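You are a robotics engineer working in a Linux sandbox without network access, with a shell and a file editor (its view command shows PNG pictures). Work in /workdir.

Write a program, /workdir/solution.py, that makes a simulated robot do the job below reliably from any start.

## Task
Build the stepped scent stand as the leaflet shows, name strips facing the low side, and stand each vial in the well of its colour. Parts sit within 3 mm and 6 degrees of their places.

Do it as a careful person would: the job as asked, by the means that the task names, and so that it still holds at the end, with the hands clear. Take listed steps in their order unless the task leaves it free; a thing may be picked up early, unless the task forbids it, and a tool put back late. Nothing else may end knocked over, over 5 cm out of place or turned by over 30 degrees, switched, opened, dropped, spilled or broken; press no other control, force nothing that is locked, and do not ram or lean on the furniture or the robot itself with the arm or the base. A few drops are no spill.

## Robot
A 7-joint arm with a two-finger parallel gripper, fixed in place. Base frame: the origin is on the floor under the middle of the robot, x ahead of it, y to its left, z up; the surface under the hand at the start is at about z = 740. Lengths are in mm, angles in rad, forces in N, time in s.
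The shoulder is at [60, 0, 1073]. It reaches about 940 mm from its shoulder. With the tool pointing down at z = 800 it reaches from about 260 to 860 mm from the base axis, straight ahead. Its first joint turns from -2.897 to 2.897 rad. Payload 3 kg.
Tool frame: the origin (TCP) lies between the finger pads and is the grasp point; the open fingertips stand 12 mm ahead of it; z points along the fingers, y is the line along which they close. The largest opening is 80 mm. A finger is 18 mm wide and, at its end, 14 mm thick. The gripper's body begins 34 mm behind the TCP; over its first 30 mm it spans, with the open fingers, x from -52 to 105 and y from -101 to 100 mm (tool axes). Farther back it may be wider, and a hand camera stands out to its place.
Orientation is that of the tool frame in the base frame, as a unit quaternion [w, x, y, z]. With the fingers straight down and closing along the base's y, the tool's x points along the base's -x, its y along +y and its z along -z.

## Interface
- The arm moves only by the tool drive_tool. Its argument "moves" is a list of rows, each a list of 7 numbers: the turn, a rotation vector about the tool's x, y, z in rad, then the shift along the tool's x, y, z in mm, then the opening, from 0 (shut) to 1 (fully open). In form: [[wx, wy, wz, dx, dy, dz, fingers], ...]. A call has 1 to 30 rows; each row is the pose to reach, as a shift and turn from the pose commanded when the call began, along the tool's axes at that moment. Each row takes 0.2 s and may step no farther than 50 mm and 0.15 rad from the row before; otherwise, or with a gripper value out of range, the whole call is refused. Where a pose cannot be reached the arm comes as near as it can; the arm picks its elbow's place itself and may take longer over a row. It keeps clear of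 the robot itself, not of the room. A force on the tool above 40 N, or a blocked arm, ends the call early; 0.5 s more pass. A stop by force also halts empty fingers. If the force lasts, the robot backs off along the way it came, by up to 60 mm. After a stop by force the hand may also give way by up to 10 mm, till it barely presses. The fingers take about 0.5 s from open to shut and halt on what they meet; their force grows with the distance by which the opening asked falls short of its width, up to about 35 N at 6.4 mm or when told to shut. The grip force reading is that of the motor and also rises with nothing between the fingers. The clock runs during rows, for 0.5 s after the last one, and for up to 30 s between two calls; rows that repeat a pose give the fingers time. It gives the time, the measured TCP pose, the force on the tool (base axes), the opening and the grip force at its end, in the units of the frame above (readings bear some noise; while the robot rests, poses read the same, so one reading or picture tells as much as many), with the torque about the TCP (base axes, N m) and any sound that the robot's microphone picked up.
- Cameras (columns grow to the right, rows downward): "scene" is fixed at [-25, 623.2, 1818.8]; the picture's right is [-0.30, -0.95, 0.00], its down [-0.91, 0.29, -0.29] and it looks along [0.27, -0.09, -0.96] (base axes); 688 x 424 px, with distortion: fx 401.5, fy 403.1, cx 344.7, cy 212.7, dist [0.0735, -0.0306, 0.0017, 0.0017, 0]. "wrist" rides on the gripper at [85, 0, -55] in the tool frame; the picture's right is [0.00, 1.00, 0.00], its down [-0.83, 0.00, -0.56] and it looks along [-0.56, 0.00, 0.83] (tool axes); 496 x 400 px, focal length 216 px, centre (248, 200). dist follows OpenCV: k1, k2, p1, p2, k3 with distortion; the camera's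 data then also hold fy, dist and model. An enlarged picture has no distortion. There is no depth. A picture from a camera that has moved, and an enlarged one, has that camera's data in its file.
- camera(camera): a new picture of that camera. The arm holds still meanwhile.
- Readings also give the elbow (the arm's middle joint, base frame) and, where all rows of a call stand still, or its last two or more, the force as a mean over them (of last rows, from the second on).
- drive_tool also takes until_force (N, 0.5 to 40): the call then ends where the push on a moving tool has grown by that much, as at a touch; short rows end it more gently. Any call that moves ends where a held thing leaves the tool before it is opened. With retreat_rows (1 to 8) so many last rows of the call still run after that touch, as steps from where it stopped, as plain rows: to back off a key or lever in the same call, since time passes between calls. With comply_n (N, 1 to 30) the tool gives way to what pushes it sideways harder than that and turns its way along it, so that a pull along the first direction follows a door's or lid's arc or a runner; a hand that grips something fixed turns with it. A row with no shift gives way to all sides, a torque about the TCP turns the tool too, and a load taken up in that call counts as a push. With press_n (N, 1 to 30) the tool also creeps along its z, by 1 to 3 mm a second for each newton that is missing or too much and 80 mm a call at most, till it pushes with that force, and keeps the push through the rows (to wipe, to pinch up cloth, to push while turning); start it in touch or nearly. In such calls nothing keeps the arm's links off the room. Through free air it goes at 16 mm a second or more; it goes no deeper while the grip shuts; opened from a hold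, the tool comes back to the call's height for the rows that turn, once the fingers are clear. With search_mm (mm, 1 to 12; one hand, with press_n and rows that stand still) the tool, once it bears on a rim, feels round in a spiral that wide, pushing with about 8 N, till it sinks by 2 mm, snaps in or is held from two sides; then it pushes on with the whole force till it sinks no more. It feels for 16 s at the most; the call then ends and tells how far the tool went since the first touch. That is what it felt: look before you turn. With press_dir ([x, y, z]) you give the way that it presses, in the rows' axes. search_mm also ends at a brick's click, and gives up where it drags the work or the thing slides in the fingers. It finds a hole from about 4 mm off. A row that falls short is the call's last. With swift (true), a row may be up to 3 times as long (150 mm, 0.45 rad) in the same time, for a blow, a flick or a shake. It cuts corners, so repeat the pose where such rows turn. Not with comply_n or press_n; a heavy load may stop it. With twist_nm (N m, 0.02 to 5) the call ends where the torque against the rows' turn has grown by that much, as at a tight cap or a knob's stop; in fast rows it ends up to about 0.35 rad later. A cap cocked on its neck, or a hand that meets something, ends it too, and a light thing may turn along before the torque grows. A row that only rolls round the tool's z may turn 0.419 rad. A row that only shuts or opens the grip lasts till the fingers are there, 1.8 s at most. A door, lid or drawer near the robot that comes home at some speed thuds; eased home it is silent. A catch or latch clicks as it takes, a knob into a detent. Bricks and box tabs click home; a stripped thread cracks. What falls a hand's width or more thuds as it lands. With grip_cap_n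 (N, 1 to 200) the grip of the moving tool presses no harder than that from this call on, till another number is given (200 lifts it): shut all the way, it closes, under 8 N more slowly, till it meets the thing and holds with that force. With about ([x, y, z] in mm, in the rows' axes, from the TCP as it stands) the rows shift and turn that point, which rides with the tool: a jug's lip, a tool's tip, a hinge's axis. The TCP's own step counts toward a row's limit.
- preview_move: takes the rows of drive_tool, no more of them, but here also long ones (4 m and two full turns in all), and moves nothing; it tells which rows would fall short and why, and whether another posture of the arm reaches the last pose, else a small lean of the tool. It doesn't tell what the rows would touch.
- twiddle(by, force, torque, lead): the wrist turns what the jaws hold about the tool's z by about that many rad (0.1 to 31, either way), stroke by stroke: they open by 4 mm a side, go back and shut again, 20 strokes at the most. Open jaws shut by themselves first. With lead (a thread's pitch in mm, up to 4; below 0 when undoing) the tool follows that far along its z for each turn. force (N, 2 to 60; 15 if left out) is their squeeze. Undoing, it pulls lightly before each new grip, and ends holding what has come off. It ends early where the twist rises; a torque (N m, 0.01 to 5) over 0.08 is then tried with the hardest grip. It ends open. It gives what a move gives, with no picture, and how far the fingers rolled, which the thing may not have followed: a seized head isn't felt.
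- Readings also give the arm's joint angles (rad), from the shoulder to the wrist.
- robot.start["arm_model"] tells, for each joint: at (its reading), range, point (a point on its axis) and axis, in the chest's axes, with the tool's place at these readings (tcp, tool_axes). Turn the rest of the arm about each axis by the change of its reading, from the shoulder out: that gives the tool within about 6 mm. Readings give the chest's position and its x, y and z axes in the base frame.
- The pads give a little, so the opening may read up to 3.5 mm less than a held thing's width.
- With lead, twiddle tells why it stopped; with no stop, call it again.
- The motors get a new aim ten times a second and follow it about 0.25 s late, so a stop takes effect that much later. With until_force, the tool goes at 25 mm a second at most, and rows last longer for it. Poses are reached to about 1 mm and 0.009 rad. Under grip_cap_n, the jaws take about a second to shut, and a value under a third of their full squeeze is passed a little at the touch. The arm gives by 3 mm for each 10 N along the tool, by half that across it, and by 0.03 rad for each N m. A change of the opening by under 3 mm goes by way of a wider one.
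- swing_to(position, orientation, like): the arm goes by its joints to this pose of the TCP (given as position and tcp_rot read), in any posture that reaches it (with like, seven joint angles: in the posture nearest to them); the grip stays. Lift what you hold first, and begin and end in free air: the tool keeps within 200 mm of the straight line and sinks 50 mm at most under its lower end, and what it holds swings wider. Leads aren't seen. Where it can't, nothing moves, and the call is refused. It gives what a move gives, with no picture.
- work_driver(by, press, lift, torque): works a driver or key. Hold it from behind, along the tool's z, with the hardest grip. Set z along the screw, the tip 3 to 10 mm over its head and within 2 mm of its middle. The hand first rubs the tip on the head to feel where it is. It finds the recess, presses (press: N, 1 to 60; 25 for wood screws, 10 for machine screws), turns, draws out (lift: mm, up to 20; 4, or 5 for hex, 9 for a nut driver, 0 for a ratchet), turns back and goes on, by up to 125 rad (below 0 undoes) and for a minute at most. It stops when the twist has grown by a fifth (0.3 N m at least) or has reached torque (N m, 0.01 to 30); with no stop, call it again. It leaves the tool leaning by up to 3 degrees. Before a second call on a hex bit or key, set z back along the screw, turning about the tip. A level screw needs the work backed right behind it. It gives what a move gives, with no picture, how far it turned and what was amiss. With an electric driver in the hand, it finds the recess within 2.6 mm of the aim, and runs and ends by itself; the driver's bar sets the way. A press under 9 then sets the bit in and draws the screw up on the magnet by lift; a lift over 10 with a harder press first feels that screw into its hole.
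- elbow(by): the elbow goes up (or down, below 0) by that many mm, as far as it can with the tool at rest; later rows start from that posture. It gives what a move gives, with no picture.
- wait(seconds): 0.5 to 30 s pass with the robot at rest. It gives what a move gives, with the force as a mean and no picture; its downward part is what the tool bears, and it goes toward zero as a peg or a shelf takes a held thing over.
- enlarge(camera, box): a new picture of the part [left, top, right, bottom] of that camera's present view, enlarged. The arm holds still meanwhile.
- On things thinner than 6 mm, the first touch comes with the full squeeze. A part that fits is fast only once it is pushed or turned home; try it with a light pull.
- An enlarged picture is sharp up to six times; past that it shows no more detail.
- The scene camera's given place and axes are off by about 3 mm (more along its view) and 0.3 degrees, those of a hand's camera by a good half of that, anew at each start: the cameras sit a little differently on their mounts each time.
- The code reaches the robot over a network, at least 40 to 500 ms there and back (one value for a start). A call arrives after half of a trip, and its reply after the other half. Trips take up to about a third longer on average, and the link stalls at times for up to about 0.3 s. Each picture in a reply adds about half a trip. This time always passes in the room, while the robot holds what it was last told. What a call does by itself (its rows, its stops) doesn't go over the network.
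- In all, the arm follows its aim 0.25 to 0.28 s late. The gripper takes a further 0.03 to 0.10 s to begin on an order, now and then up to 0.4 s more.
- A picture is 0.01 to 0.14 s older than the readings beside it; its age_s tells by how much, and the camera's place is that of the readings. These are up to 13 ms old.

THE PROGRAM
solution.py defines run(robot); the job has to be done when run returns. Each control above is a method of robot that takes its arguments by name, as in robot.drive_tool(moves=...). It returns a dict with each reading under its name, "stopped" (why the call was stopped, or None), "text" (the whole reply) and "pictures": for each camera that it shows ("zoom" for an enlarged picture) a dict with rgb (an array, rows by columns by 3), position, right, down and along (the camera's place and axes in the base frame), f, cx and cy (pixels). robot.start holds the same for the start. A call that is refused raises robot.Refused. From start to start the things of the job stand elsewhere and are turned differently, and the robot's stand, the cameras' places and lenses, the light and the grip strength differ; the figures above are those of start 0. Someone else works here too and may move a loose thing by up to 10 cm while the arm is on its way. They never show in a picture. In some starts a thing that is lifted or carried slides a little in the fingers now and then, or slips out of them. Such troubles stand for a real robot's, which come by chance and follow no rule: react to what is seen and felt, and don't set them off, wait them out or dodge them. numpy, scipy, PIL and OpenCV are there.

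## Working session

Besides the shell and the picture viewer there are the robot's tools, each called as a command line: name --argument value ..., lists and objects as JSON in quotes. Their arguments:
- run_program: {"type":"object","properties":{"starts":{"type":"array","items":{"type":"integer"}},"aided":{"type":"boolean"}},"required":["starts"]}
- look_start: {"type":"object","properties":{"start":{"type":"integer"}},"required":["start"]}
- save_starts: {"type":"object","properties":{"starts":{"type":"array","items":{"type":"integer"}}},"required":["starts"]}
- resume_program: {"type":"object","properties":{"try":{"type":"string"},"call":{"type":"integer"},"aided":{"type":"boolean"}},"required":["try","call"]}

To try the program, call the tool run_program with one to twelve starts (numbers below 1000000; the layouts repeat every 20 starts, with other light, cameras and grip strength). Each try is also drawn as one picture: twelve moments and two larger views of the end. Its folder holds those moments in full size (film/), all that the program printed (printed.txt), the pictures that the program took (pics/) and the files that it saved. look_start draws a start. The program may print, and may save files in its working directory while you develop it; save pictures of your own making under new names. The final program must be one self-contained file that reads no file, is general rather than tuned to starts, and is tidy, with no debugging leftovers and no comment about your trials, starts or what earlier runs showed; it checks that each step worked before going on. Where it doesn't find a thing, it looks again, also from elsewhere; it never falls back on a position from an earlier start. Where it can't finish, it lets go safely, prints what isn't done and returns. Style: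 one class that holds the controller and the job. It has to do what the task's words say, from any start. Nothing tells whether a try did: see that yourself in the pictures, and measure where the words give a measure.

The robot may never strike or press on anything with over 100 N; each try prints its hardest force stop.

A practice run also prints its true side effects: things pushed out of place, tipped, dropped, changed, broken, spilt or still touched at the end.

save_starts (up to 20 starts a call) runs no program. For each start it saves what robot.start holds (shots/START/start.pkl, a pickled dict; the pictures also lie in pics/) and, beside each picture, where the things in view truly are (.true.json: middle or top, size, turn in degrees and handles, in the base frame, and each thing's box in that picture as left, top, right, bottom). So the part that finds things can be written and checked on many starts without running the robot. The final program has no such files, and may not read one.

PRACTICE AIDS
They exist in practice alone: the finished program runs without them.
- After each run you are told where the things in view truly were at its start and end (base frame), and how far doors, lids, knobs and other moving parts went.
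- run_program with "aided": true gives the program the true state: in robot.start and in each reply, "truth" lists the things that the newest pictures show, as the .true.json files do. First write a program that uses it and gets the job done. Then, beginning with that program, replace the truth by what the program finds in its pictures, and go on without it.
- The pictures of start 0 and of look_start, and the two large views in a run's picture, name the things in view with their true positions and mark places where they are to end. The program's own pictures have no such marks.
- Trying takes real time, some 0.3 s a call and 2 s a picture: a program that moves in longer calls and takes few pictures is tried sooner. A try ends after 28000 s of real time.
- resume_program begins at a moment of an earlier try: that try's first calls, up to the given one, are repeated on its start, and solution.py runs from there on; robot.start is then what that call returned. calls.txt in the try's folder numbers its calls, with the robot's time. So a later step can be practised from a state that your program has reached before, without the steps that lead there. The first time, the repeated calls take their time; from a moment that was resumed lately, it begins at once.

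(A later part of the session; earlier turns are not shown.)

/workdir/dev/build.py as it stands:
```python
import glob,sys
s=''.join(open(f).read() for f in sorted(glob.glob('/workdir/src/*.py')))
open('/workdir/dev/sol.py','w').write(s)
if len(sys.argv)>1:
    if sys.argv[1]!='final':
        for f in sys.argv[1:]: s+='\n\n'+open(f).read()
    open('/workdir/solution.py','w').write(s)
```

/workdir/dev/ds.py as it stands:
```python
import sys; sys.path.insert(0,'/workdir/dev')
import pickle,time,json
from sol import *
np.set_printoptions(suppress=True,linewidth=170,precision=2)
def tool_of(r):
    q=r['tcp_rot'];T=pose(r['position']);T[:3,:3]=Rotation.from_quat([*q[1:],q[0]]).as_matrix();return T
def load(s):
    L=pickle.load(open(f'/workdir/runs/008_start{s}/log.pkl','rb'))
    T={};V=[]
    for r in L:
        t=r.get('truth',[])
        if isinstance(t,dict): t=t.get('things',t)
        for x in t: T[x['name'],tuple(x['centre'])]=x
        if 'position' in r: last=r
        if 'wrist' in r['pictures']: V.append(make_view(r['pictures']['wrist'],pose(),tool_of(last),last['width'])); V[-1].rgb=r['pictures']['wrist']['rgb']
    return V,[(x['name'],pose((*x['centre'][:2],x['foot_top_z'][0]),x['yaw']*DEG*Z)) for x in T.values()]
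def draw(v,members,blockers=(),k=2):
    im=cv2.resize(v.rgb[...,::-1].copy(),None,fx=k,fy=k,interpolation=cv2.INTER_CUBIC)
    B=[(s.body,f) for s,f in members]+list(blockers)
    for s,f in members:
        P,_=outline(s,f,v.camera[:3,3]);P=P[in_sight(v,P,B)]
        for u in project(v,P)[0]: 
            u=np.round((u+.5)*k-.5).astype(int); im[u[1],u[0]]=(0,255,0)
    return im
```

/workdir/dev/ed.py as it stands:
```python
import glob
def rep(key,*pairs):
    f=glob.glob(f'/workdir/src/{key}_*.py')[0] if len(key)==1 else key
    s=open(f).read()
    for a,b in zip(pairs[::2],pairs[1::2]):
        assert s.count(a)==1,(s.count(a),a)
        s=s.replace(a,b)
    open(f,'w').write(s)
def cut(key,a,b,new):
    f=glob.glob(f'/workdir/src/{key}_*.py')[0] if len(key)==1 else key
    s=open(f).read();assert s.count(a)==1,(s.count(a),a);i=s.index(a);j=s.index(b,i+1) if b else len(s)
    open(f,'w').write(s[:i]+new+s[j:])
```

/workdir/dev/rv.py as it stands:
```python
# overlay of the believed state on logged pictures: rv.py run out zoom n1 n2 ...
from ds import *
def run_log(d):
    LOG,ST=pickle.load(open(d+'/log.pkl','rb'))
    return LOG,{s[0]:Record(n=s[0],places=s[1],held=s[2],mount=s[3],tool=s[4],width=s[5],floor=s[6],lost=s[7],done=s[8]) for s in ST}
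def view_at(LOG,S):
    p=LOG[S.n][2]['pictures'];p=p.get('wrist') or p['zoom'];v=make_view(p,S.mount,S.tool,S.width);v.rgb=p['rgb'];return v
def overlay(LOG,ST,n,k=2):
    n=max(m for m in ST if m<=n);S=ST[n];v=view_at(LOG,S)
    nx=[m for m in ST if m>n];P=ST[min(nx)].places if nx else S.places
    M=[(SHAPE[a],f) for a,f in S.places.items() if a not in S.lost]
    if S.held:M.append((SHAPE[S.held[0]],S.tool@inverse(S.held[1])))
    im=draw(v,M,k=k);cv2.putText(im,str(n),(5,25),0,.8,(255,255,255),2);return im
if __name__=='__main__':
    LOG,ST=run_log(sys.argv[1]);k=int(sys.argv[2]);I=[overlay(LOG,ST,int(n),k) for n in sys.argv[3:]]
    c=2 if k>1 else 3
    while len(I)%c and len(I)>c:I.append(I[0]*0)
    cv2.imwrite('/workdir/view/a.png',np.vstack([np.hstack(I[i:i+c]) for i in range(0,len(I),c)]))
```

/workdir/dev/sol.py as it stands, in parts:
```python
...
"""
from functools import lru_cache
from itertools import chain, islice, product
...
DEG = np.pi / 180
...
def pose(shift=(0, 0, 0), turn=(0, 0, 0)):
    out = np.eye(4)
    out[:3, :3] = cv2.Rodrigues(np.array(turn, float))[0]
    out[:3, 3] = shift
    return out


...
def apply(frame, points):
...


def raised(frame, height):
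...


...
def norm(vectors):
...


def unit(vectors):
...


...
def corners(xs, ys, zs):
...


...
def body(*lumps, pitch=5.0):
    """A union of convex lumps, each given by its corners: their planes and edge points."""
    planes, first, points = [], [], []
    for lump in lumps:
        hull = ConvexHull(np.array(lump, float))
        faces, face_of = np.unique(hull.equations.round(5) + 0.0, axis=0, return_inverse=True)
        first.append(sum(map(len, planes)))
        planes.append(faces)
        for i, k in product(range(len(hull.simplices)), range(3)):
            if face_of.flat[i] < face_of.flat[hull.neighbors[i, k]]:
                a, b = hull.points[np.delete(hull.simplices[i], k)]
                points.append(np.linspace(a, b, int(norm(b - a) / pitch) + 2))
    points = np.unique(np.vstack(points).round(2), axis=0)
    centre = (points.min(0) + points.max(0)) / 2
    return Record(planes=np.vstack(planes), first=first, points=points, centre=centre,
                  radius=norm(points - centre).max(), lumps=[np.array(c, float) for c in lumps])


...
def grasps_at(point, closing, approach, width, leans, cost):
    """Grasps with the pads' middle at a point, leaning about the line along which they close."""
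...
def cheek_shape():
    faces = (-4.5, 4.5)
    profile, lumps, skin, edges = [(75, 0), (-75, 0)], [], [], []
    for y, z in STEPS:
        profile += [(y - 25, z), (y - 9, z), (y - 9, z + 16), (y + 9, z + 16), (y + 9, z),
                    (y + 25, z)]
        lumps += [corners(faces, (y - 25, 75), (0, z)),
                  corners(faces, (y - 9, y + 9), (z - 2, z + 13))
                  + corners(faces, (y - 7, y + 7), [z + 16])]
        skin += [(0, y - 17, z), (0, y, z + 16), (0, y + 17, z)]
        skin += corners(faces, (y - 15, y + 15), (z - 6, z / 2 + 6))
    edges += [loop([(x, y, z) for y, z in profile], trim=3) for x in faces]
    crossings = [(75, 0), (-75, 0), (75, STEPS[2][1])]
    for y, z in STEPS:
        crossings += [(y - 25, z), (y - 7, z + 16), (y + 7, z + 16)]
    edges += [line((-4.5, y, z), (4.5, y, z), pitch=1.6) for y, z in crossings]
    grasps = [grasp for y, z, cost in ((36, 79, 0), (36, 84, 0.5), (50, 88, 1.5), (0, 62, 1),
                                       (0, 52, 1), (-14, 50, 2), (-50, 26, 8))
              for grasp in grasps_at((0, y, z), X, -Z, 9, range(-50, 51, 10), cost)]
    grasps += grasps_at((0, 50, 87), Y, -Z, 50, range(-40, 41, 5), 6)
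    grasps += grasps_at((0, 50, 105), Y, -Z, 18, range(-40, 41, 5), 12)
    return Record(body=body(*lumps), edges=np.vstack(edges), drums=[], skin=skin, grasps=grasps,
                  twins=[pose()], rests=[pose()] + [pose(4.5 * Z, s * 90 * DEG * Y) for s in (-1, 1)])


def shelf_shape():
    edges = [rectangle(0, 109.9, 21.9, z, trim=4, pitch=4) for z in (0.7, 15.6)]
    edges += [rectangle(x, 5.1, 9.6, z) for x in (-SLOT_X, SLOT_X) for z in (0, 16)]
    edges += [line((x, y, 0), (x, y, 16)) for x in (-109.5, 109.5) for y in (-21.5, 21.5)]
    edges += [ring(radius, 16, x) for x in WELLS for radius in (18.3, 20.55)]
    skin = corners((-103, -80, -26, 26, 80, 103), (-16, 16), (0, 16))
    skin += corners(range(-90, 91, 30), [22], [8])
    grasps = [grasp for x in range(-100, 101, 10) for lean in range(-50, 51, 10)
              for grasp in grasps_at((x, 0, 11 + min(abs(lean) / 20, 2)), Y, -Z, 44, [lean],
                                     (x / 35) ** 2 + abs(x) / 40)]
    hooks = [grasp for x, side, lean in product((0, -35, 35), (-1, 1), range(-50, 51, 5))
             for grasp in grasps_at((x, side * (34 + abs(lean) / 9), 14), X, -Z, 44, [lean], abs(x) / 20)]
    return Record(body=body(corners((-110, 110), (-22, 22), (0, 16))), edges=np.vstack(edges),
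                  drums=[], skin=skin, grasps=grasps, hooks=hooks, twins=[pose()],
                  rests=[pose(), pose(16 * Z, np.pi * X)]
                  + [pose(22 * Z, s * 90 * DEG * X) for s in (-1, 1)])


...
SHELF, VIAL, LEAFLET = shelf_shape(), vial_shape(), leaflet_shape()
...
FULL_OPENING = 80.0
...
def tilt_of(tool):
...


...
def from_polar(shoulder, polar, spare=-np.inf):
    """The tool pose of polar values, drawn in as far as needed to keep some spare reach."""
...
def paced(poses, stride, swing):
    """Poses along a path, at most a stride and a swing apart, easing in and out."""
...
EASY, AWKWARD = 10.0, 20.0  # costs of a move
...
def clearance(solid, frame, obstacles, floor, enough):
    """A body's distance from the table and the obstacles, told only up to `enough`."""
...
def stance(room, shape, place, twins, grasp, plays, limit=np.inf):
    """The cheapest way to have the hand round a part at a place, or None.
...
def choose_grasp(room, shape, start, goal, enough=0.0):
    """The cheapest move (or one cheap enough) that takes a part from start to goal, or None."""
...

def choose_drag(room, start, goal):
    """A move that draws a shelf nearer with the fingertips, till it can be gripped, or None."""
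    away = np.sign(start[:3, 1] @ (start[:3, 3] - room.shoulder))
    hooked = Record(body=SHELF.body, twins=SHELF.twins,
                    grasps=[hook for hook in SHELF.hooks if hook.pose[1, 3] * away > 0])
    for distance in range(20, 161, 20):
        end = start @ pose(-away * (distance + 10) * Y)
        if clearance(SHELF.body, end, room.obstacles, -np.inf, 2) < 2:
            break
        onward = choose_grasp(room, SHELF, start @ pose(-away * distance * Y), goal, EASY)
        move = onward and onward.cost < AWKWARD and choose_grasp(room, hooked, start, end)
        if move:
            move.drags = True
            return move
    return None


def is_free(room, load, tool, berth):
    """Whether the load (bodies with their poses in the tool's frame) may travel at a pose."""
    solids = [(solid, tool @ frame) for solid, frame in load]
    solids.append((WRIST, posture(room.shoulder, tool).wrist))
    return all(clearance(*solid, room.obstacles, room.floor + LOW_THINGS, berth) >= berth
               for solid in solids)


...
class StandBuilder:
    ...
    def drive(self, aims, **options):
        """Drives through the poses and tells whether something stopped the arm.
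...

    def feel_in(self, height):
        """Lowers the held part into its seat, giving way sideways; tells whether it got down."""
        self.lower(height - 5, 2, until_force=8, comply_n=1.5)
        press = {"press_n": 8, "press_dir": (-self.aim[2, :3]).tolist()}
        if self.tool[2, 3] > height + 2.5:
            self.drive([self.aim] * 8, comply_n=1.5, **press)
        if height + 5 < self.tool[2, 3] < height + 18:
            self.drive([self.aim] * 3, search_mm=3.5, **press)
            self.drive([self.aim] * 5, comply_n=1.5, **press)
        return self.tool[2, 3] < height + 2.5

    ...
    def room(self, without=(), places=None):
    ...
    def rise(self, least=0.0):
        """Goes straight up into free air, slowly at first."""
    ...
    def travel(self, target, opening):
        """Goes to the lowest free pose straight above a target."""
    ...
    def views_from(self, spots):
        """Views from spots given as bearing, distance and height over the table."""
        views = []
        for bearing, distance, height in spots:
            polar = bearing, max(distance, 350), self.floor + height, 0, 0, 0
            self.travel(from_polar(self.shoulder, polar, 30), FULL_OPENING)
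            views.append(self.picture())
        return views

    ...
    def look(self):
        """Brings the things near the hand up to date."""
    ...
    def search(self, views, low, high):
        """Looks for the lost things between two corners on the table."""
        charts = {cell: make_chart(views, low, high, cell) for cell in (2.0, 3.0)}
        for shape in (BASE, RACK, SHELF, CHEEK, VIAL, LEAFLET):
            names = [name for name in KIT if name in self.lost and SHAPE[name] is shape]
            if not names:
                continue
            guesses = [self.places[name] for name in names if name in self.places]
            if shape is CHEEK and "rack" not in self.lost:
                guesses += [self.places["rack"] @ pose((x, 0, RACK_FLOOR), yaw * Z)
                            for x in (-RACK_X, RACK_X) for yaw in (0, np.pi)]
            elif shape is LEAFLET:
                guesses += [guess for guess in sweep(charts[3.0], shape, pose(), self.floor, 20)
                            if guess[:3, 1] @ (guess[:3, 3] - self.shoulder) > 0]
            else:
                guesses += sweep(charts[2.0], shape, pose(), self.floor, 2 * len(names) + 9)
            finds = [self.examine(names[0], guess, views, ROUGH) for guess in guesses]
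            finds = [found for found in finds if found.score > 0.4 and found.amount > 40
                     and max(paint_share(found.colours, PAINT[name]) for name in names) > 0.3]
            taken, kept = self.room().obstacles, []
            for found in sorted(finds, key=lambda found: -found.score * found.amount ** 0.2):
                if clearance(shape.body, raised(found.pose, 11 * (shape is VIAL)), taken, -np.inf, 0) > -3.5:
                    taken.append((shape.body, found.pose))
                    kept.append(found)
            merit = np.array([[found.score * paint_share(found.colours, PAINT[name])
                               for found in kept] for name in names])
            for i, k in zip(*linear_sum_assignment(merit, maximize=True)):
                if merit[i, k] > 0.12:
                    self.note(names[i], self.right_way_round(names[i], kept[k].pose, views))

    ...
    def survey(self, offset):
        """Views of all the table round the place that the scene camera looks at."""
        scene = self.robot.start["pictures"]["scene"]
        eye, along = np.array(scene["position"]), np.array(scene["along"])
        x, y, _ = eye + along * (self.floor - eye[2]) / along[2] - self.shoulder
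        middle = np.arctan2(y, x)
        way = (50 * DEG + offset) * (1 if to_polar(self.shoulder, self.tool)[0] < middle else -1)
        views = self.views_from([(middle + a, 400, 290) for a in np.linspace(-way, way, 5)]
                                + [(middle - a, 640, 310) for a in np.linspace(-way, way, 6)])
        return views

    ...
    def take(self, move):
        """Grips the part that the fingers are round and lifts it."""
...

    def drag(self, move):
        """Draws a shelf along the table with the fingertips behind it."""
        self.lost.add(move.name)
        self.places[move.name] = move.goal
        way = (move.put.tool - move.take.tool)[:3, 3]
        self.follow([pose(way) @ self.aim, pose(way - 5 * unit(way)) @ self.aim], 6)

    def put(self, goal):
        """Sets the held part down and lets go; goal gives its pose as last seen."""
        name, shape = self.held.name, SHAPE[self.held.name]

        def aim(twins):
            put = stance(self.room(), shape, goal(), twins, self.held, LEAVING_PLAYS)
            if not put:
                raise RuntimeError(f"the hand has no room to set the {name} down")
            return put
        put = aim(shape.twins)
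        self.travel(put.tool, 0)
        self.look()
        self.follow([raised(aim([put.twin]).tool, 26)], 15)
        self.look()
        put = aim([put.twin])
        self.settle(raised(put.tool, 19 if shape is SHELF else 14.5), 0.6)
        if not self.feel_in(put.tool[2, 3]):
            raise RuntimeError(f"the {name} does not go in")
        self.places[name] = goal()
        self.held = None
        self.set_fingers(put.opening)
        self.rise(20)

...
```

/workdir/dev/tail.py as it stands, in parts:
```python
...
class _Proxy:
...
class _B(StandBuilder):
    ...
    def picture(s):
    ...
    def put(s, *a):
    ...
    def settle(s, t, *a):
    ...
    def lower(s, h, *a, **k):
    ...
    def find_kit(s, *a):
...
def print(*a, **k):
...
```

```bash
cd /workdir/dev && export OMP_NUM_THREADS=1 && python3 - <<'E'
from ed import *
rep('a','''their planes and edge points."""''','''their planes and test points."""',
'''        planes.append(faces)
''','''        planes.append(faces)
        points.append([hull.points.mean(0)])
''')
rep('b','(-50, 26, 8))','(-50, 34, 8))')
E
cat > x3.py <<'E'
def run(robot):
    B=_B(_Proxy(robot))
    try:
        B.find_kit()
        n='heart note shelf';P=B.places[n]
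        away=np.sign(P[:3,1]@(P[:3,3]-B.shoulder))
        gs=grasps_at((0,-away*14,16+12),X,-Z,38,range(-40,41,5),0)
        t=min(filter(None,[stance(B.room([n]),SHELF,P,SHELF.twins,g,[0]) for g in gs]),key=lambda t:t.cost)
        print(tilt_of(t.tool)/DEG,t.cost)
        B.travel(t.tool,38);B.look();B.settle(raised(t.tool,10),1);B.lower(t.tool[2,3]-6,2,until_force=3);B.picture()
        way=-away*60*P[:3,1]
        B.drive(paced([B.aim,pose(way)@B.aim],4,.1),press_n=3,press_dir=(-B.aim[2,:3]).tolist())
        B.picture();B.rise(80);B.picture()
    except Exception: print(_tb.format_exc()[-700:])
    _pk.dump((_LOG, _STATES), open('log.pkl', 'wb'))
E
cd ..; python3 dev/build.py dev/tail.py dev/x3.py; python3 dev/t8.py 12
```

```text
12 PARK-top:2/0 PARK-pin:25/50 fir:XXXX sec:8/20 10+12s  File "<stdin>", line 6
    ''')
    ^
SyntaxError: unterminated triple-quoted string literal (detected at line 7)
```

run_program --starts '[3]' --aided true

```text
start 3: the program ran to its end; ended at 70 s after 40 calls; force stops 0; side effects: none; picture: runs/015_start3/film.png
truly, at the start (base frame, mm): slotted base middle [494.0, 567.0, 751.0], turned -142.0 degrees; stepped cheek middle [615.0, 363.0, 799.0], turned -17.0 degrees; stepped cheek middle [676.0, 345.0, 799.0], turned -17.0 degrees; base note shelf middle [328.0, 716.0, 748.0], turned 46.0 degrees; brown scent vial middle [484.0, 308.0, 772.0], turned 101.0 degrees; red scent vial middle [377.0, 397.0, 772.0], turned 65.0 degrees; black scent vial middle [304.0, 482.0, 772.0], turned 131.0 degrees; heart note shelf middle [237.0, 841.0, 748.0], turned 7.0 degrees; pink scent vial middle [431.0, 325.0, 772.0], turned 138.0 degrees; purple scent vial middle [784.0, 440.0, 772.0], turned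 -21.0 degrees; blue scent vial middle [509.0, 232.0, 772.0], turned 48.0 degrees; top note shelf middle [314.0, 602.0, 748.0], turned 45.0 degrees; yellow scent vial middle [466.0, 210.0, 772.0], turned 128.0 degrees; orange scent vial middle [587.0, 156.0, 772.0], turned 88.0 degrees; green scent vial middle [695.0, 220.0, 772.0], turned 177.0 degrees
truly, at the end (base frame, mm): slotted base middle [494.0, 567.0, 751.0], turned -142.0 degrees; stepped cheek middle [615.0, 363.0, 799.0], turned -17.0 degrees; stepped cheek middle [676.0, 345.0, 799.0], turned -17.0 degrees; base note shelf middle [328.0, 716.0, 748.0], turned 45.0 degrees; brown scent vial middle [484.0, 308.0, 772.0], turned 101.0 degrees; red scent vial middle [377.0, 397.0, 772.0], turned 65.0 degrees; heart note shelf middle [246.0, 796.0, 748.0], turned 1.0 degrees; pink scent vial middle [431.0, 325.0, 772.0], turned 138.0 degrees; purple scent vial middle [784.0, 440.0, 772.0], turned -21.0 degrees; blue scent vial middle [509.0, 232.0, 772.0], turned 48.0 degrees; top note shelf middle [314.0, 602.0, 748.0], turned 45.0 degrees; yellow scent vial middle [466.0, 210.0, 772.0], turned 128.0 degrees; orange scent vial middle [587.0, 156.0, 772.0], turned 88.0 degrees; green scent vial middle [695.0, 220.0, 772.0], turned 177.0 degrees; matchbox middle [119.0, 897.0, 748.0], turned 35.0 degrees; votive middle [27.0, 819.0, 754.0], turned -45.0 degrees
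truly, parts that move: gift box right front ear turns from 90 (shut) to 0 (open) degrees: 0 at the start, 0 to 0 on the way, 0 at the end; gift box inner wall turns from 90 (shut) to 0 (open) degrees: 0 at the start, 0 to 0 on the way, 0 at the end; gift box right back ear turns from 90 (shut) to 0 (open) degrees: 0 at the start, 0 to 0 on the way, 0 at the end
24.999999977697378 3.351724896014646
```

```bash
cd /workdir && grep "^[0-9]*    \." runs/015_start3/dbg.txt | tail -5 | cut -c1-250
```

```text
33    . drive 1  [238.8, 826.3, 783.7] F [-0.3, -1.0, -0.5] w 38.1 q [1.19, 1.25, 0.26, 0.98, -0.09, 0.53, -0.4] t 59.6  
34    . drive 1  [239.5, 826.8, 780.5] F [0.6, -1.4, 0.0] w 38.1 q [1.19, 1.26, 0.26, 0.96, -0.09, 0.54, -0.41] t 60.5  
35    . drive 8 {'until_force': 3} [239.9, 827.3, 770.8] F [-0.2, -1.3, 0.4] w 38.1 q [1.2, 1.29, 0.26, 0.93, -0.1, 0.54, -0.41] t 62.6 stopped in row 8: the force on the tool changed by as much as was asked; the commanded pose now lies on the row's 
37    . drive 16 {'press_n': 3, 'press_dir': [0.42205022555819766, -0.0008776427993809344, 0.9065720251857495]} [248.1, 767.0, 769.3] F [0.4, -0.2, -0.1] w 38.1 q [1.09, 1.07, 0.28, 1.39, -0.1, 0.32, -0.43] t 66.6  
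39    . drive 10  [247.0, 767.7, 849.0] F [-0.4, -0.1, 0.3] w 38.1 q [1.07, 0.9, 0.3, 1.47, -0.09, 0.4, -0.41] t 69.4  
```

```bash
cd /workdir/dev && export OMP_NUM_THREADS=1 && python3 - <<'E'
from ed import *
rep('a','their planes and edge points.','their planes and test points.',
'''        planes.append(faces)
''','''        planes.append(faces)
        points.append([hull.points.mean(0)])
''')
rep('b','(-50, 26, 8))','(-50, 34, 8))')
cut('b','    hooks = [grasp for x, side','    return Record(body=body(corners((-110','''    presses = [press for x, y in product((0, -35, 35), (-14, 14))
               for press in grasps_at((x, y, 29), X, -Z, 14, range(-40, 41, 5), abs(x) / 10)]
''')
rep('b','hooks=hooks','presses=presses')
cut('e','def choose_drag','def is_free','''def choose_drag(room, start, goal):
    """A move that draws a shelf nearer under the fingertips, till it can be gripped, or None."""
    pressed = Record(body=SHELF.body, twins=SHELF.twins, grasps=SHELF.presses)
    inward = unit((room.shoulder - start[:3, 3]) * (1, 1, 0))
    ways = [apply(pose(turn=angle * DEG * Z), inward) for angle in (0, -30, 30, -60, 60)]
    for distance in range(20, 161, 20):
        ways = [way for way in ways if clearance(
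            SHELF.body, pose((distance + 10) * way) @ start, room.obstacles, -np.inf, 5) >= 5]
        for way in ways:
            onward = choose_grasp(room, SHELF, pose(distance * way) @ start, goal, EASY)
            move = (onward and onward.cost < AWKWARD
                    and choose_grasp(room, pressed, start, pose((distance + 10) * way) @ start))
            if move:
                move.drags = True
                return move
    return None


''')
cut('f','    def drag(self, move):','    def put(self','''    def drag(self, move):
        """Draws a shelf along the table with the fingertips on it."""
        self.lost.add(move.name)
        self.places[move.name] = move.goal
        end = pose((move.put.tool - move.take.tool)[:3, 3]) @ self.aim
        self.press([self.aim] * 4 + paced([self.aim, end], 5, 0.1), 3)

''')
rep('f','''        press = {"press_n": 8, "press_dir": (-self.aim[2, :3]).tolist()}
''','',
'self.drive([self.aim] * 8, comply_n=1.5, **press)','self.press([self.aim] * 8, 8, comply_n=1.5)',
'self.drive([self.aim] * 3, search_mm=3.5, **press)','self.press([self.aim] * 3, 8, search_mm=3.5)',
'self.drive([self.aim] * 5, comply_n=1.5, **press)','self.press([self.aim] * 5, 8, comply_n=1.5)',
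'''    def feel_in(self''','''    def press(self, aims, force, **options):
        self.drive(aims, press_n=force, press_dir=(-self.aim[2, :3]).tolist(), **options)

    def feel_in(self''',
'''            self.travel(from_polar(self.shoulder, polar, 30), FULL_OPENING)
''','''            with suppress(RuntimeError):  # a view from short of the spot serves as well
                self.travel(from_polar(self.shoulder, polar, 30), FULL_OPENING)
''',
'(50 * DEG + offset)','(45 * DEG + offset)',
'''                            if guess[:3, 1] @ (guess[:3, 3] - self.shoulder) > 0]''',
'''                            if guess[:3, 1] @ (guess[:3, 3] - self.shoulder) > 0
                            and norm((guess - self.places.get("base", guess))[:3, 3]) < 600]''')
rep('a','from functools','from contextlib import suppress\nfrom functools')
E
cd ..; python3 dev/build.py dev/tail.py; (python3 dev/t8.py 12 17 &  python3 dev/t8.py 3 9; wait)
```

```text
3 DRAG-hea:6/25 8+17s
12 PARK-top:2/0 PARK-pin:25/50 PARK-blu:0/5 fir:28/40 sec:8/20 11+14s
17 DRAG-top:0/0 bla:9/30 6+16s
9 PARK-top:1/0 PARK-fir:6/10 fir:18/25 pur:10/30 12+15s
```

run_program --starts '[43,44,46,52,56,59,41,45]'

```text
start 43: the program ran to its end; ended at 847 s after 526 calls; force stops 0; side effects: none; picture: runs/016_start43/film.png
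truly, at the start (base frame, mm): slotted base middle [494.0, 567.0, 751.0], turned -142.0 degrees; stepped cheek middle [615.0, 363.0, 799.0], turned -17.0 degrees; stepped cheek middle [676.0, 345.0, 799.0], turned -17.0 degrees; base note shelf middle [328.0, 716.0, 748.0], turned 46.0 degrees; brown scent vial middle [484.0, 308.0, 772.0], turned 101.0 degrees; red scent vial middle [377.0, 397.0, 772.0], turned 65.0 degrees; black scent vial middle [304.0, 482.0, 772.0], turned 131.0 degrees; heart note shelf middle [237.0, 841.0, 748.0], turned 7.0 degrees; pink scent vial middle [431.0, 325.0, 772.0], turned 138.0 degrees; purple scent vial middle [784.0, 440.0, 772.0], turned -21.0 degrees; blue scent vial middle [509.0, 232.0, 772.0], turned 48.0 degrees; top note shelf middle [314.0, 602.0, 748.0], turned 45.0 degrees; yellow scent vial middle [466.0, 210.0, 772.0], turned 128.0 degrees; orange scent vial middle [587.0, 156.0, 772.0], turned 88.0 degrees; green scent vial middle [695.0, 220.0, 772.0], turned 177.0 degrees; cheek rack middle [645.0, 354.0, 749.0], turned -17.0 degrees
truly, at the end (base frame, mm): slotted base middle [494.0, 567.0, 751.0], turned -142.0 degrees; stepped cheek middle [421.0, 511.0, 805.0], turned 38.0 degrees; stepped cheek middle [566.0, 624.0, 805.0], turned 38.0 degrees; base note shelf middle [524.0, 529.0, 784.0], turned 38.0 degrees; brown scent vial middle [483.0, 497.0, 813.0], turned 31.0 degrees; red scent vial middle [524.0, 529.0, 813.0], turned -18.0 degrees; black scent vial middle [564.0, 561.0, 813.0], turned -143.0 degrees; heart note shelf middle [494.0, 568.0, 818.0], turned 38.0 degrees; pink scent vial middle [453.0, 536.0, 847.0], turned 55.0 degrees; purple scent vial middle [494.0, 568.0, 847.0],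 turned 75.0 degrees; blue scent vial middle [535.0, 600.0, 847.0], turned -20.0 degrees; top note shelf middle [462.0, 607.0, 852.0], turned 38.0 degrees; yellow scent vial middle [422.0, 576.0, 881.0], turned 152.0 degrees; orange scent vial middle [463.0, 608.0, 881.0], turned 126.0 degrees; green scent vial middle [504.0, 640.0, 881.0], turned -145.0 degrees; cheek rack middle [645.0, 354.0, 749.0], turned -17.0 degrees
At the purple vial: not seen where it was: orange vial.
At the purple vial: not seen where it was: orange vial.
At the purple vial: not seen where it was: orange vial.
At the purple vial: not seen where it was: orange vial.
At the purple vial: not seen where it was: orange vial.
At the purple vial: not seen where it was: orange vial.
At the purple vial: not seen where it was: orange vial.
At the purple vial: not seen where it was: orange vial.
At the purple vial: not seen where it was: orange vial.
At the black vial: not seen where it was: orange vial.

start 44: the program ran to its end; ended at 493 s after 363 calls; force stops 0; side effects: so musk is still touched; picture: runs/016_start44/film.png
truly, at the start (base frame, mm): slotted base middle [259.0, 484.0, 751.0], turned -51.0 degrees; stepped cheek middle [417.0, 349.0, 799.0], turned -45.0 degrees; stepped cheek middle [462.0, 303.0, 799.0], turned -45.0 degrees; base note shelf middle [148.0, 761.0, 748.0], turned 46.0 degrees; brown scent vial middle [203.0, 299.0, 772.0], turned -162.0 degrees; red scent vial middle [278.0, 275.0, 772.0], turned 104.0 degrees; black scent vial middle [126.0, 405.0, 772.0], turned 141.0 degrees; heart note shelf middle [29.0, 778.0, 748.0], turned 65.0 degrees; pink scent vial middle [546.0, 293.0, 772.0], turned -165.0 degrees; purple scent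 vial middle [376.0, 554.0, 772.0], turned -47.0 degrees; blue scent vial middle [342.0, 223.0, 772.0], turned -101.0 degrees; top note shelf middle [123.0, 618.0, 748.0], turned 47.0 degrees; yellow scent vial middle [477.0, 243.0, 772.0], turned 155.0 degrees; orange scent vial middle [255.0, 228.0, 772.0], turned 6.0 degrees; green scent vial middle [157.0, 359.0, 772.0], turned 149.0 degrees; cheek rack middle [439.0, 326.0, 749.0], turned -45.0 degrees
truly, at the end (base frame, mm): slotted base middle [259.0, 484.0, 751.0], turned -51.0 degrees; stepped cheek middle [317.0, 412.0, 805.0], turned 129.0 degrees; stepped cheek middle [202.0, 556.0, 805.0], turned 129.0 degrees; base note shelf middle [298.0, 516.0, 784.0], turned 129.0 degrees; brown scent vial middle [203.0, 299.0, 772.0], turned -162.0 degrees; red scent vial middle [278.0, 275.0, 772.0], turned 104.0 degrees; black scent vial middle [-131.0, 347.0, 1111.0], turned -115.0 degrees; heart note shelf middle [259.0, 484.0, 818.0], turned 129.0 degrees; pink scent vial middle [292.0, 444.0, 847.0], turned -155.0 degrees; purple scent vial middle [259.0, 485.0, 847.0], turned -68.0 degrees; blue scent vial middle [227.0, 525.0, 847.0], turned 103.0 degrees; top note shelf middle [221.0, 453.0, 852.0], turned 129.0 degrees; yellow scent vial middle [254.0, 412.0, 881.0], turned -166.0 degrees; orange scent vial middle [220.0, 453.0, 881.0], turned 29.0 degrees; green scent vial middle [188.0, 494.0, 881.0], turned 158.0 degrees
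truly, parts that move: gift box right front ear turns from 90 (shut) to 0 (open) degrees: 0 at the start, 0 to 0 on the way, 0 at the end
At the black vial: not seen where it was: first cheek.
~~^^
  File "solution.py", line 883, in right_elbow
    self.read(self.robot.swing_to(position=self.tool[:3, 3].tolist(),
              ~~~~~~~~~~~~~~~~~~~^^^^^^^^^^^^^^^^^^^^^^^^^^^^^^^^^^^^
                                  orientation=quaternion.tolist(), like=like.tolist()))
                                  ^^^^^^^^^^^^^^^^^^^^^^^^^^^^^^^^^^^^^^^^^^^^^^^^^^^^
  File "solution.py", line 1329, in f
    r = getattr(s._r, k)(**kw); _LOG.append((k, kw, r))
           ~~~~~~~~~~~~^^
Refused: it found no way there; nothing moved

start 46: the program ran to its end; ended at 104 s after 68 calls; force stops 0; side effects: none; picture: runs/016_start46/film.png
truly, at the start (base frame, mm): slotted base middle [472.0, 501.0, 751.0], turned -45.0 degrees; stepped cheek middle [674.0, 448.0, 799.0], turned -61.0 degrees; stepped cheek middle [705.0, 392.0, 799.0], turned -61.0 degrees; base note shelf middle [278.0, 712.0, 748.0], turned 38.0 degrees; brown scent vial middle [314.0, 485.0, 772.0], turned -132.0 degrees; red scent vial middle [601.0, 630.0, 772.0], turned 136.0 degrees; black scent vial middle [755.0, 332.0, 772.0], turned 10.0 degrees; heart note shelf middle [164.0, 739.0, 748.0], turned -148.0 degrees; pink scent vial middle [391.0, 336.0, 772.0], turned -168.0 degrees; purple scent vial middle [527.0, 314.0, 772.0], turned 108.0 degrees; blue scent vial middle [584.0, 229.0, 772.0], turned -92.0 degrees; top note shelf middle [328.0, 614.0, 748.0], turned -151.0 degrees; yellow scent vial middle [574.0, 125.0, 772.0], turned -25.0 degrees; orange scent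 vial middle [648.0, 178.0, 772.0], turned 7.0 degrees; green scent vial middle [636.0, 567.0, 772.0], turned -103.0 degrees
truly, at the end (base frame, mm): slotted base middle [472.0, 501.0, 751.0], turned -45.0 degrees; stepped cheek middle [674.0, 448.0, 799.0], turned -61.0 degrees; stepped cheek middle [705.0, 392.0, 799.0], turned -61.0 degrees; base note shelf middle [278.0, 712.0, 748.0], turned 38.0 degrees; brown scent vial middle [314.0, 485.0, 772.0], turned -132.0 degrees; red scent vial middle [601.0, 630.0, 772.0], turned 136.0 degrees; black scent vial middle [755.0, 332.0, 772.0], turned 10.0 degrees; heart note shelf middle [164.0, 739.0, 748.0], turned -148.0 degrees; pink scent vial middle [391.0, 336.0, 772.0], turned -168.0 degrees; purple scent vial middle [527.0, 314.0, 772.0], turned 108.0 degrees; blue scent vial middle [584.0, 229.0, 772.0], turned -92.0 degrees; top note shelf middle [328.0, 614.0, 748.0], turned -151.0 degrees; yellow scent vial middle [574.0, 125.0, 772.0], turned -25.0 degrees; orange scent vial middle [648.0, 178.0, 772.0], turned 7.0 degrees; green scent vial middle [636.0, 567.0, 772.0], turned -103.0 degrees
solution.py", line 1136, in choose_seating
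    self.places["base"], self.seats = min(options, key=lambda option: total(*option))
                                      ~~~^^^^^^^^^^^^^^^^^^^^^^^^^^^^^^^^^^^^^^^^^^^^
  File "solution.py", line 1136, in <lambda>
    self.places["base"], self.seats = min(options, key=lambda option: total(*option))
                                                                      ~~~~~^^^^^^^^^
  File "solution.py", line 1131, in total
    return sum(map(trouble, list(seats)[:count]))
  File "solution.py", line 1124, in trouble
    cost = self.cost_in_turn(name, self.places[name], 1)
                                   ~~~~~~~~~~~^^^^^^
KeyError: 'green vial'

start 52: the program ran to its end; ended at 915 s after 484 calls; force stops 0; side effects: none; picture: runs/016_start52/film.png
truly, at the start (base frame, mm): slotted base middle [402.0, 570.0, 751.0], turned 87.0 degrees; stepped cheek middle [582.0, 662.0, 799.0], turned 1.0 degrees; stepped cheek middle [646.0, 663.0, 799.0], turned 1.0 degrees; base note shelf middle [174.0, 544.0, 748.0], turned -97.0 degrees; brown scent vial middle [648.0, 421.0, 772.0], turned 85.0 degrees; red scent vial middle [654.0, 475.0, 772.0], turned -20.0 degrees; black scent vial middle [527.0, 464.0, 772.0], turned 96.0 degrees; heart note shelf middle [-4.0, 505.0, 748.0], turned 76.0 degrees; pink scent vial middle [520.0, 768.0, 772.0], turned 159.0 degrees; purple scent vial middle [384.0, 725.0, 772.0], turned 169.0 degrees; blue scent vial middle [640.0, 523.0, 772.0], turned -121.0 degrees; top note shelf middle [260.0, 565.0, 748.0], turned -94.0 degrees; yellow scent vial middle [426.0, 402.0, 772.0], turned -70.0 degrees; orange scent vial middle [764.0, 441.0, 772.0], turned -11.0 degrees; green scent vial middle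 [331.0, 420.0, 772.0], turned 17.0 degrees; votive middle [-160.0, 498.0, 754.0], turned 0.0 degrees
truly, at the end (base frame, mm): slotted base middle [402.0, 570.0, 751.0], turned 87.0 degrees; stepped cheek middle [408.0, 662.0, 805.0], turned -93.0 degrees; stepped cheek middle [397.0, 478.0, 805.0], turned -93.0 degrees; base note shelf middle [352.0, 573.0, 784.0], turned -93.0 degrees; brown scent vial middle [648.0, 421.0, 772.0], turned 85.0 degrees; red scent vial middle [654.0, 475.0, 772.0], turned -20.0 degrees; black scent vial middle [527.0, 464.0, 772.0], turned 96.0 degrees; heart note shelf middle [402.0, 570.0, 818.0], turned -93.0 degrees; pink scent vial middle [520.0, 768.0, 772.0], turned 159.0 degrees; purple scent vial middle [384.0, 725.0, 772.0], turned 169.0 degrees; blue scent vial middle [399.0, 518.0, 847.0], turned -5.0 degrees; top note shelf middle [452.0, 567.0, 852.0], turned -93.0 degrees; yellow scent vial middle [455.0, 620.0, 881.0], turned 47.0 degrees; orange scent vial middle [452.0, 568.0, 881.0], turned 15.0 degrees; green scent vial middle [449.0, 515.0, 881.0], turned 74.0 degrees; leaflet middle [329.0, 920.0, 873.0], turned -2.0 degrees
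At the purple vial: not seen where it was: purple vial.
At the purple vial: not seen where it was: purple vial.
At the purple vial: not seen where it was: purple vial.
At the purple vial: not seen where it was: purple vial.
At the purple vial: not seen where it was: purple vial.
At the purple vial: not seen where it was: purple vial.
At the purple vial: not seen where it was: purple vial.
At the purple vial: not seen where it was: purple vial.
At the purple vial: not seen where it was: purple vial.
At the purple vial: not seen where it was: purple vial.

start 56: the program ran to its end; ended at 619 s after 392 calls; force stops 0; side effects: none; picture: runs/016_start56/film.png
truly, at the start (base frame, mm): slotted base middle [582.0, 394.0, 751.0], turned -47.0 degrees; stepped cheek middle [764.0, 341.0, 799.0], turned -41.0 degrees; stepped cheek middle [812.0, 299.0, 799.0], turned -41.0 degrees; base note shelf middle [345.0, 572.0, 748.0], turned 23.0 degrees; brown scent vial middle [851.0, 219.0, 772.0], turned -57.0 degrees; red scent vial middle [615.0, 137.0, 772.0], turned -6.0 degrees; black scent vial middle [664.0, 216.0, 772.0], turned -143.0 degrees; heart note shelf middle [250.0, 695.0, 748.0], turned 54.0 degrees; pink scent vial middle [717.0, 191.0, 772.0], turned -99.0 degrees; purple scent vial middle [685.0, 484.0, 772.0], turned -59.0 degrees; blue scent vial middle [443.0, 220.0, 772.0], turned -164.0 degrees; top note shelf middle [461.0, 526.0, 748.0], turned 49.0 degrees; yellow scent vial middle [673.0, 107.0, 772.0], turned 143.0 degrees; orange scent vial middle [741.0, 65.0, 772.0], turned 165.0 degrees; green scent vial middle [890.0, 242.0, 772.0], turned -129.0 degrees
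truly, at the end (base frame, mm): slotted base middle [582.0, 394.0, 751.0], turned -47.0 degrees; stepped cheek middle [519.0, 461.0, 805.0], turned 133.0 degrees; stepped cheek middle [645.0, 327.0, 805.0], turned 133.0 degrees; base note shelf middle [618.0, 428.0, 784.0], turned 133.0 degrees; brown scent vial middle [654.0, 390.0, 813.0], turned 122.0 degrees; red scent vial middle [618.0, 428.0, 813.0], turned 37.0 degrees; black scent vial middle [583.0, 466.0, 813.0], turned -84.0 degrees; heart note shelf middle [582.0, 394.0, 818.0], turned 133.0 degrees; pink scent vial middle [619.0, 357.0, 847.0], turned -70.0 degrees; purple scent vial middle [583.0, 394.0, 847.0], turned -16.0 degrees; blue scent vial middle [547.0, 433.0, 847.0], turned -151.0 degrees; top note shelf middle [546.0, 360.0, 852.0], turned 133.0 degrees; yellow scent vial middle [582.0, 322.0, 881.0], turned 157.0 degrees; orange scent vial middle [546.0, 360.0, 881.0], turned -153.0 degrees; green scent vial middle [510.0, 397.0, 881.0], turned 64.0 degrees; cheek rack middle [788.0, 320.0, 749.0], turned -41.0 degrees
At the base note shelf: not seen where it was: base note shelf.

start 59: the program ran to its end; ended at 106 s after 55 calls; force stops 0; side effects: none; picture: runs/016_start59/film.png
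truly, at the start (base frame, mm): slotted base middle [693.0, 345.0, 751.0], turned -134.0 degrees; stepped cheek middle [787.0, 215.0, 799.0], turned -56.0 degrees; stepped cheek middle [823.0, 162.0, 799.0], turned -56.0 degrees; base note shelf middle [488.0, 484.0, 748.0], turned 57.0 degrees; brown scent vial middle [872.0, 326.0, 772.0], turned -26.0 degrees; red scent vial middle [882.0, 108.0, 772.0], turned 177.0 degrees; black scent vial middle [703.0, 84.0, 772.0], turned 164.0 degrees; heart note shelf middle [479.0, 664.0, 748.0], turned 52.0 degrees; pink scent vial middle [564.0, 169.0, 772.0], turned -6.0 degrees; purple scent vial middle [786.0, 25.0, 772.0], turned -118.0 degrees; blue scent vial middle [947.0, 79.0, 772.0], turned 52.0 degrees; top note shelf middle [572.0, 430.0, 748.0], turned 38.0 degrees; yellow scent vial middle [726.0, -2.0, 772.0], turned 30.0 degrees; orange scent vial middle [811.0, -45.0, 772.0], turned 79.0 degrees; green scent vial middle [666.0, 134.0, 772.0], turned 109.0 degrees
truly, at the end (base frame, mm): slotted base middle [693.0, 345.0, 751.0], turned -134.0 degrees; stepped cheek middle [787.0, 215.0, 799.0], turned -56.0 degrees; stepped cheek middle [823.0, 162.0, 799.0], turned -56.0 degrees; base note shelf middle [488.0, 484.0, 748.0], turned 57.0 degrees; brown scent vial middle [872.0, 326.0, 772.0], turned -26.0 degrees; red scent vial middle [882.0, 108.0, 772.0], turned 177.0 degrees; black scent vial middle [703.0, 84.0, 772.0], turned 164.0 degrees; heart note shelf middle [479.0, 664.0, 748.0], turned 52.0 degrees; pink scent vial middle [564.0, 169.0, 772.0], turned -6.0 degrees; purple scent vial middle [786.0, 25.0, 772.0], turned -118.0 degrees; blue scent vial middle [947.0, 79.0, 772.0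], turned 52.0 degrees; top note shelf middle [572.0, 430.0, 748.0], turned 38.0 degrees; yellow scent vial middle [726.0, -2.0, 772.0], turned 30.0 degrees; orange scent vial middle [811.0, -45.0, 772.0], turned 79.0 degrees; green scent vial middle [666.0, 134.0, 772.0], turned 109.0 degrees; gift box right front ear middle [121.0, 660.0, 741.0], turned to 0.0 degrees (shut 90.0, open 0.0)
truly, parts that move: gift box right front ear turns from 90 (shut) to 0 (open) degrees: 0 at the start, 0 to 0 on the way, 0 at the end
solution.py", line 1136, in choose_seating
    self.places["base"], self.seats = min(options, key=lambda option: total(*option))
                                      ~~~^^^^^^^^^^^^^^^^^^^^^^^^^^^^^^^^^^^^^^^^^^^^
  File "solution.py", line 1136, in <lambda>
    self.places["base"], self.seats = min(options, key=lambda option: total(*option))
                                                                      ~~~~~^^^^^^^^^
  File "solution.py", line 1131, in total
    return sum(map(trouble, list(seats)[:count]))
  File "solution.py", line 1124, in trouble
    cost = self.cost_in_turn(name, self.places[name], 1)
                                   ~~~~~~~~~~~^^^^^^
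KeyError: 'brown vial'

start 41: the program ran to its end; ended at 769 s after 411 calls; force stops 0; side effects: none; picture: runs/016_start41/film.png
truly, at the start (base frame, mm): slotted base middle [638.0, 276.0, 751.0], turned -49.0 degrees; stepped cheek middle [840.0, 160.0, 799.0], turned -29.0 degrees; stepped cheek middle [896.0, 129.0, 799.0], turned -29.0 degrees; base note shelf middle [429.0, 444.0, 748.0], turned 41.0 degrees; brown scent vial middle [748.0, -44.0, 772.0], turned 59.0 degrees; red scent vial middle [510.0, 156.0, 772.0], turned -129.0 degrees; black scent vial middle [804.0, -77.0, 772.0], turned -29.0 degrees; heart note shelf middle [357.0, 567.0, 748.0], turned -142.0 degrees; pink scent vial middle [747.0, 22.0, 772.0], turned 117.0 degrees; purple scent vial middle [687.0, 5.0, 772.0], turned 40.0 degrees; blue scent vial middle [831.0, -26.0, 772.0], turned -5.0 degrees; top note shelf middle [482.0, 375.0, 748.0], turned 39.0 degrees; yellow scent vial middle [802.0, 314.0, 772.0], turned 107.0 degrees; orange scent vial middle [615.0, 75.0, 772.0], turned -82.0 degrees; green scent vial middle [448.0, 213.0, 772.0], turned 162.0 degrees
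truly, at the end (base frame, mm): slotted base middle [638.0, 276.0, 751.0], turned -49.0 degrees; stepped cheek middle [578.0, 346.0, 805.0], turned 131.0 degrees; stepped cheek middle [698.0, 207.0, 805.0], turned 131.0 degrees; base note shelf middle [677.0, 309.0, 784.0], turned 131.0 degrees; brown scent vial middle [711.0, 269.0, 813.0], turned 71.0 degrees; red scent vial middle [676.0, 309.0, 813.0], turned -14.0 degrees; black scent vial middle [643.0, 349.0, 813.0], turned 118.0 degrees; heart note shelf middle [639.0, 276.0, 818.0], turned 131.0 degrees; pink scent vial middle [673.0, 237.0, 847.0], turned 158.0 degrees; purple scent vial middle [638.0, 276.0, 847.0], turned 81.0 degrees; blue scent vial middle [604.0, 316.0, 847.0], turned 35.0 degrees; top note shelf middle [600.0, 244.0, 852.0], turned 131.0 degrees; yellow scent vial middle [635.0, 204.0, 881.0], turned 144.0 degrees; orange scent vial middle [600.0, 244.0, 881.0], turned -101.0 degrees; cheek rack middle [869.0, 144.0, 749.0], turned -29.0 degrees; leaflet middle [798.0, 541.0, 873.0], turned -43.0 degrees
At the second cheek: the grasp no longer suits the second cheek.

start 45: the program ran to its end; ended at 658 s after 457 calls; force stops 0; side effects: none; picture: runs/016_start45/film.png
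truly, at the start (base frame, mm): slotted base middle [602.0, 417.0, 751.0], turned 145.0 degrees; stepped cheek middle [776.0, 307.0, 799.0], turned -27.0 degrees; stepped cheek middle [833.0, 278.0, 799.0], turned -27.0 degrees; base note shelf middle [356.0, 554.0, 748.0], turned -124.0 degrees; brown scent vial middle [543.0, 210.0, 772.0], turned -117.0 degrees; red scent vial middle [584.0, 94.0, 772.0], turned -81.0 degrees; black scent vial middle [655.0, 112.0, 772.0], turned 159.0 degrees; heart note shelf middle [276.0, 675.0, 748.0], turned -109.0 degrees; pink scent vial middle [842.0, 141.0, 772.0], turned -171.0 degrees; purple scent vial middle [497.0, 320.0, 772.0], turned -54.0 degrees; blue scent vial middle [659.0, 172.0, 772.0], turned -155.0 degrees; top note shelf middle [431.0, 504.0, 748.0], turned 42.0 degrees; yellow scent vial middle [916.0, 242.0, 772.0], turned 165.0 degrees; orange scent vial middle [447.0, 367.0, 772.0], turned -124.0 degrees; green scent vial middle [606.0, 203.0, 772.0], turned 86.0 degrees; votive middle [133.0, 713.0, 754.0], turned -45.0 degrees
truly, at the end (base frame, mm): slotted base middle [602.0, 417.0, 751.0], turned 145.0 degrees; stepped cheek middle [677.0, 364.0, 805.0], turned -35.0 degrees; stepped cheek middle [527.0, 470.0, 805.0], turned -35.0 degrees; base note shelf middle [573.0, 376.0, 784.0], turned -35.0 degrees; brown scent vial middle [543.0, 210.0, 772.0], turned -117.0 degrees; red scent vial middle [584.0, 94.0, 772.0], turned -81.0 degrees; black scent vial middle [655.0, 112.0, 772.0], turned 159.0 degrees; heart note shelf middle [602.0, 418.0, 818.0], turned -35.0 degrees; pink scent vial middle [842.0, 141.0, 772.0], turned -171.0 degrees; purple scent vial middle [497.0, 320.0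, 772.0], turned -54.0 degrees; blue scent vial middle [659.0, 172.0, 772.0], turned -155.0 degrees; top note shelf middle [631.0, 458.0, 852.0], turned -35.0 degrees; yellow scent vial middle [916.0, 242.0, 772.0], turned 165.0 degrees; orange scent vial middle [447.0, 367.0, 772.0], turned -124.0 degrees; green scent vial middle [606.0, 203.0, 772.0], turned 86.0 degrees; votive middle [133.0, 713.0, 754.0], turned -45.0 degrees
truly, parts that move: gift box right side turns from 90 (shut) to 0 (open) degrees: 0 at the start, 0 to 0 on the way, 0 at the end
At the top note shelf: not seen where it was: first cheek.
At the first cheek: the first cheek cannot be got at.
At the first cheek: the first cheek cannot be got at.
At the first cheek: the first cheek cannot be got at.
At the first cheek: the first cheek cannot be got at.
At the first cheek: the first cheek cannot be got at.
At the first cheek: the first cheek cannot be got at.
At the first cheek: the first cheek cannot be got at.
At the first cheek: the first cheek cannot be got at.
At the first cheek: the first cheek cannot be got at.
```

```bash
cd /workdir && export OMP_NUM_THREADS=1; f(){ n=$(grep -m1 "PRINT" runs/016_start$1/dbg.txt | cut -d' ' -f1); echo "== $1 $n"; grep "^$n .*ex look $2" runs/016_start$1/dbg.txt | cut -c1-150; }; f 43 orange; f 44 first; f 52 purple; f 45 first; f 41 second; echo; grep "SURVEY" runs/016_start{46,59}/dbg.txt | cut -c1-150; grep "ex search .*\[63[4-8].. 56" runs/016_start46/dbg.txt | cut -c1-130; grep "ex search .*\[87[0-4].. 32" runs/016_start59/dbg.txt | cut -c1-130; grep "ex search first" runs/016_start45/dbg.txt | tail -3| cut -c1-130
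cat > dev/rv2.py <<'E'
from rv import *
I=[]
for a in sys.argv[2:]:
    d,n=a.split(':');LOG,ST=run_log('runs/'+d);I.append(overlay(LOG,ST,int(n),2))
k=float(sys.argv[1]);I=[cv2.resize(i,None,fx=k/2,fy=k/2,interpolation=cv2.INTER_AREA) for i in I]
c=2 if len(I) in(2,4) else 3
while len(I)%c and len(I)>c:I.append(I[0]*0)
cv2.imwrite('/workdir/view/a.png',np.vstack([np.hstack(I[i:i+c]) for i in range(0,len(I),c)]))
E
python3 dev/rv2.py 1.5 $(for s in 43 44 52 45; do echo 016_start$s:$(grep -m1 "PRINT" runs/016_start$s/dbg.txt | cut -d' ' -f1); done)
```

```text
== 43 281
281   ex look orange vial [462.7 607.1 849.2] 0.56 34 paint 0.13/15 [ 0.5 -0.1 -0. ] [ 0.  0. -0.]
== 44 345
345   ex look first cheek [208.6 558.7 749.7] 0.31 69 paint 0.75/8 [-2. -3.  0.] [0.  0.  0.9]
== 52 326
326   ex look purple vial [384.1 725.8 739.6] 0.54 84 paint 0.06/17 [-0.2  0.7  0. ] [-0.  0. -0.]
== 45 127
127   ex look first cheek [678.1 371.1 750.3] 0.33 39 paint 1.00/1 [ 3.3  5.2 -0. ] [-0.   0.   0.3]
== 41 30
30   ex look second cheek [896.9 128.6 744.2] 0.71 190 paint 1.00/16 [-0.  -0.1 -0. ] [ 0. -0. -0.]

runs/016_start46/dbg.txt:68 SURVEY lost {'green vial'} mount [-0.4 -0.  -2.5] [-0.2  0.1 -0. ] floor 739.53
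runs/016_start59/dbg.txt:55 SURVEY lost {'brown vial'} mount [ 1.6  0.7 -4.5] [0. 0. 0.] floor 739.81
28   ex search black vial [636.  565.9 740. ] 0.30 318 paint 0.07/115 [ 3.4  1.4 -0. ] [-0. -0. -0.]
28   ex search black vial [636.1 567.4 739.5] 0.38 321 paint 0.11/115 [1.5 0.9 0. ] [-0. -0. -0.]
68   ex search green vial [636.1 567.6 739.5] 0.37 550 paint 0.98/203 [2.1 0.3 0. ] [-0. -0. -0.]
68   ex search green vial [636.2 567.5 739.5] 0.38 550 paint 0.98/203 [2.2 2.3 0. ] [-0. -0. -0.]
23   ex search black vial [873.  326.3 739.6] 0.35 268 paint 0.11/114 [ 3.   0.1 -0. ] [0. 0. 0.]
55   ex search brown vial [872.3 325.9 739.9] 0.34 490 paint 0.76/204 [ 2.   0.2 -0. ] [0. 0. 0.]
55   ex search brown vial [872.5 325.9 739.8] 0.33 490 paint 0.76/204 [ 2.2  0.1 -0. ] [0. 0. 0.]
457   ex search first cheek [768.4 303.1 743.8] 0.12 1197 paint 0.91/174 [-7.5 -4.1  0. ] [-0.   0.   0.4]
457   ex search first cheek [827.5 277.8 743.8] 0.10 1185 paint 0.45/173 [-5.4 -0.  -0. ] [-0.  -0.   2.4]
457   ex search first cheek [827.2 278.7 743.8] 0.10 1060 paint 0.57/165 [-5.7  0.9  0. ] [-0.  -0.  -0.7]
```

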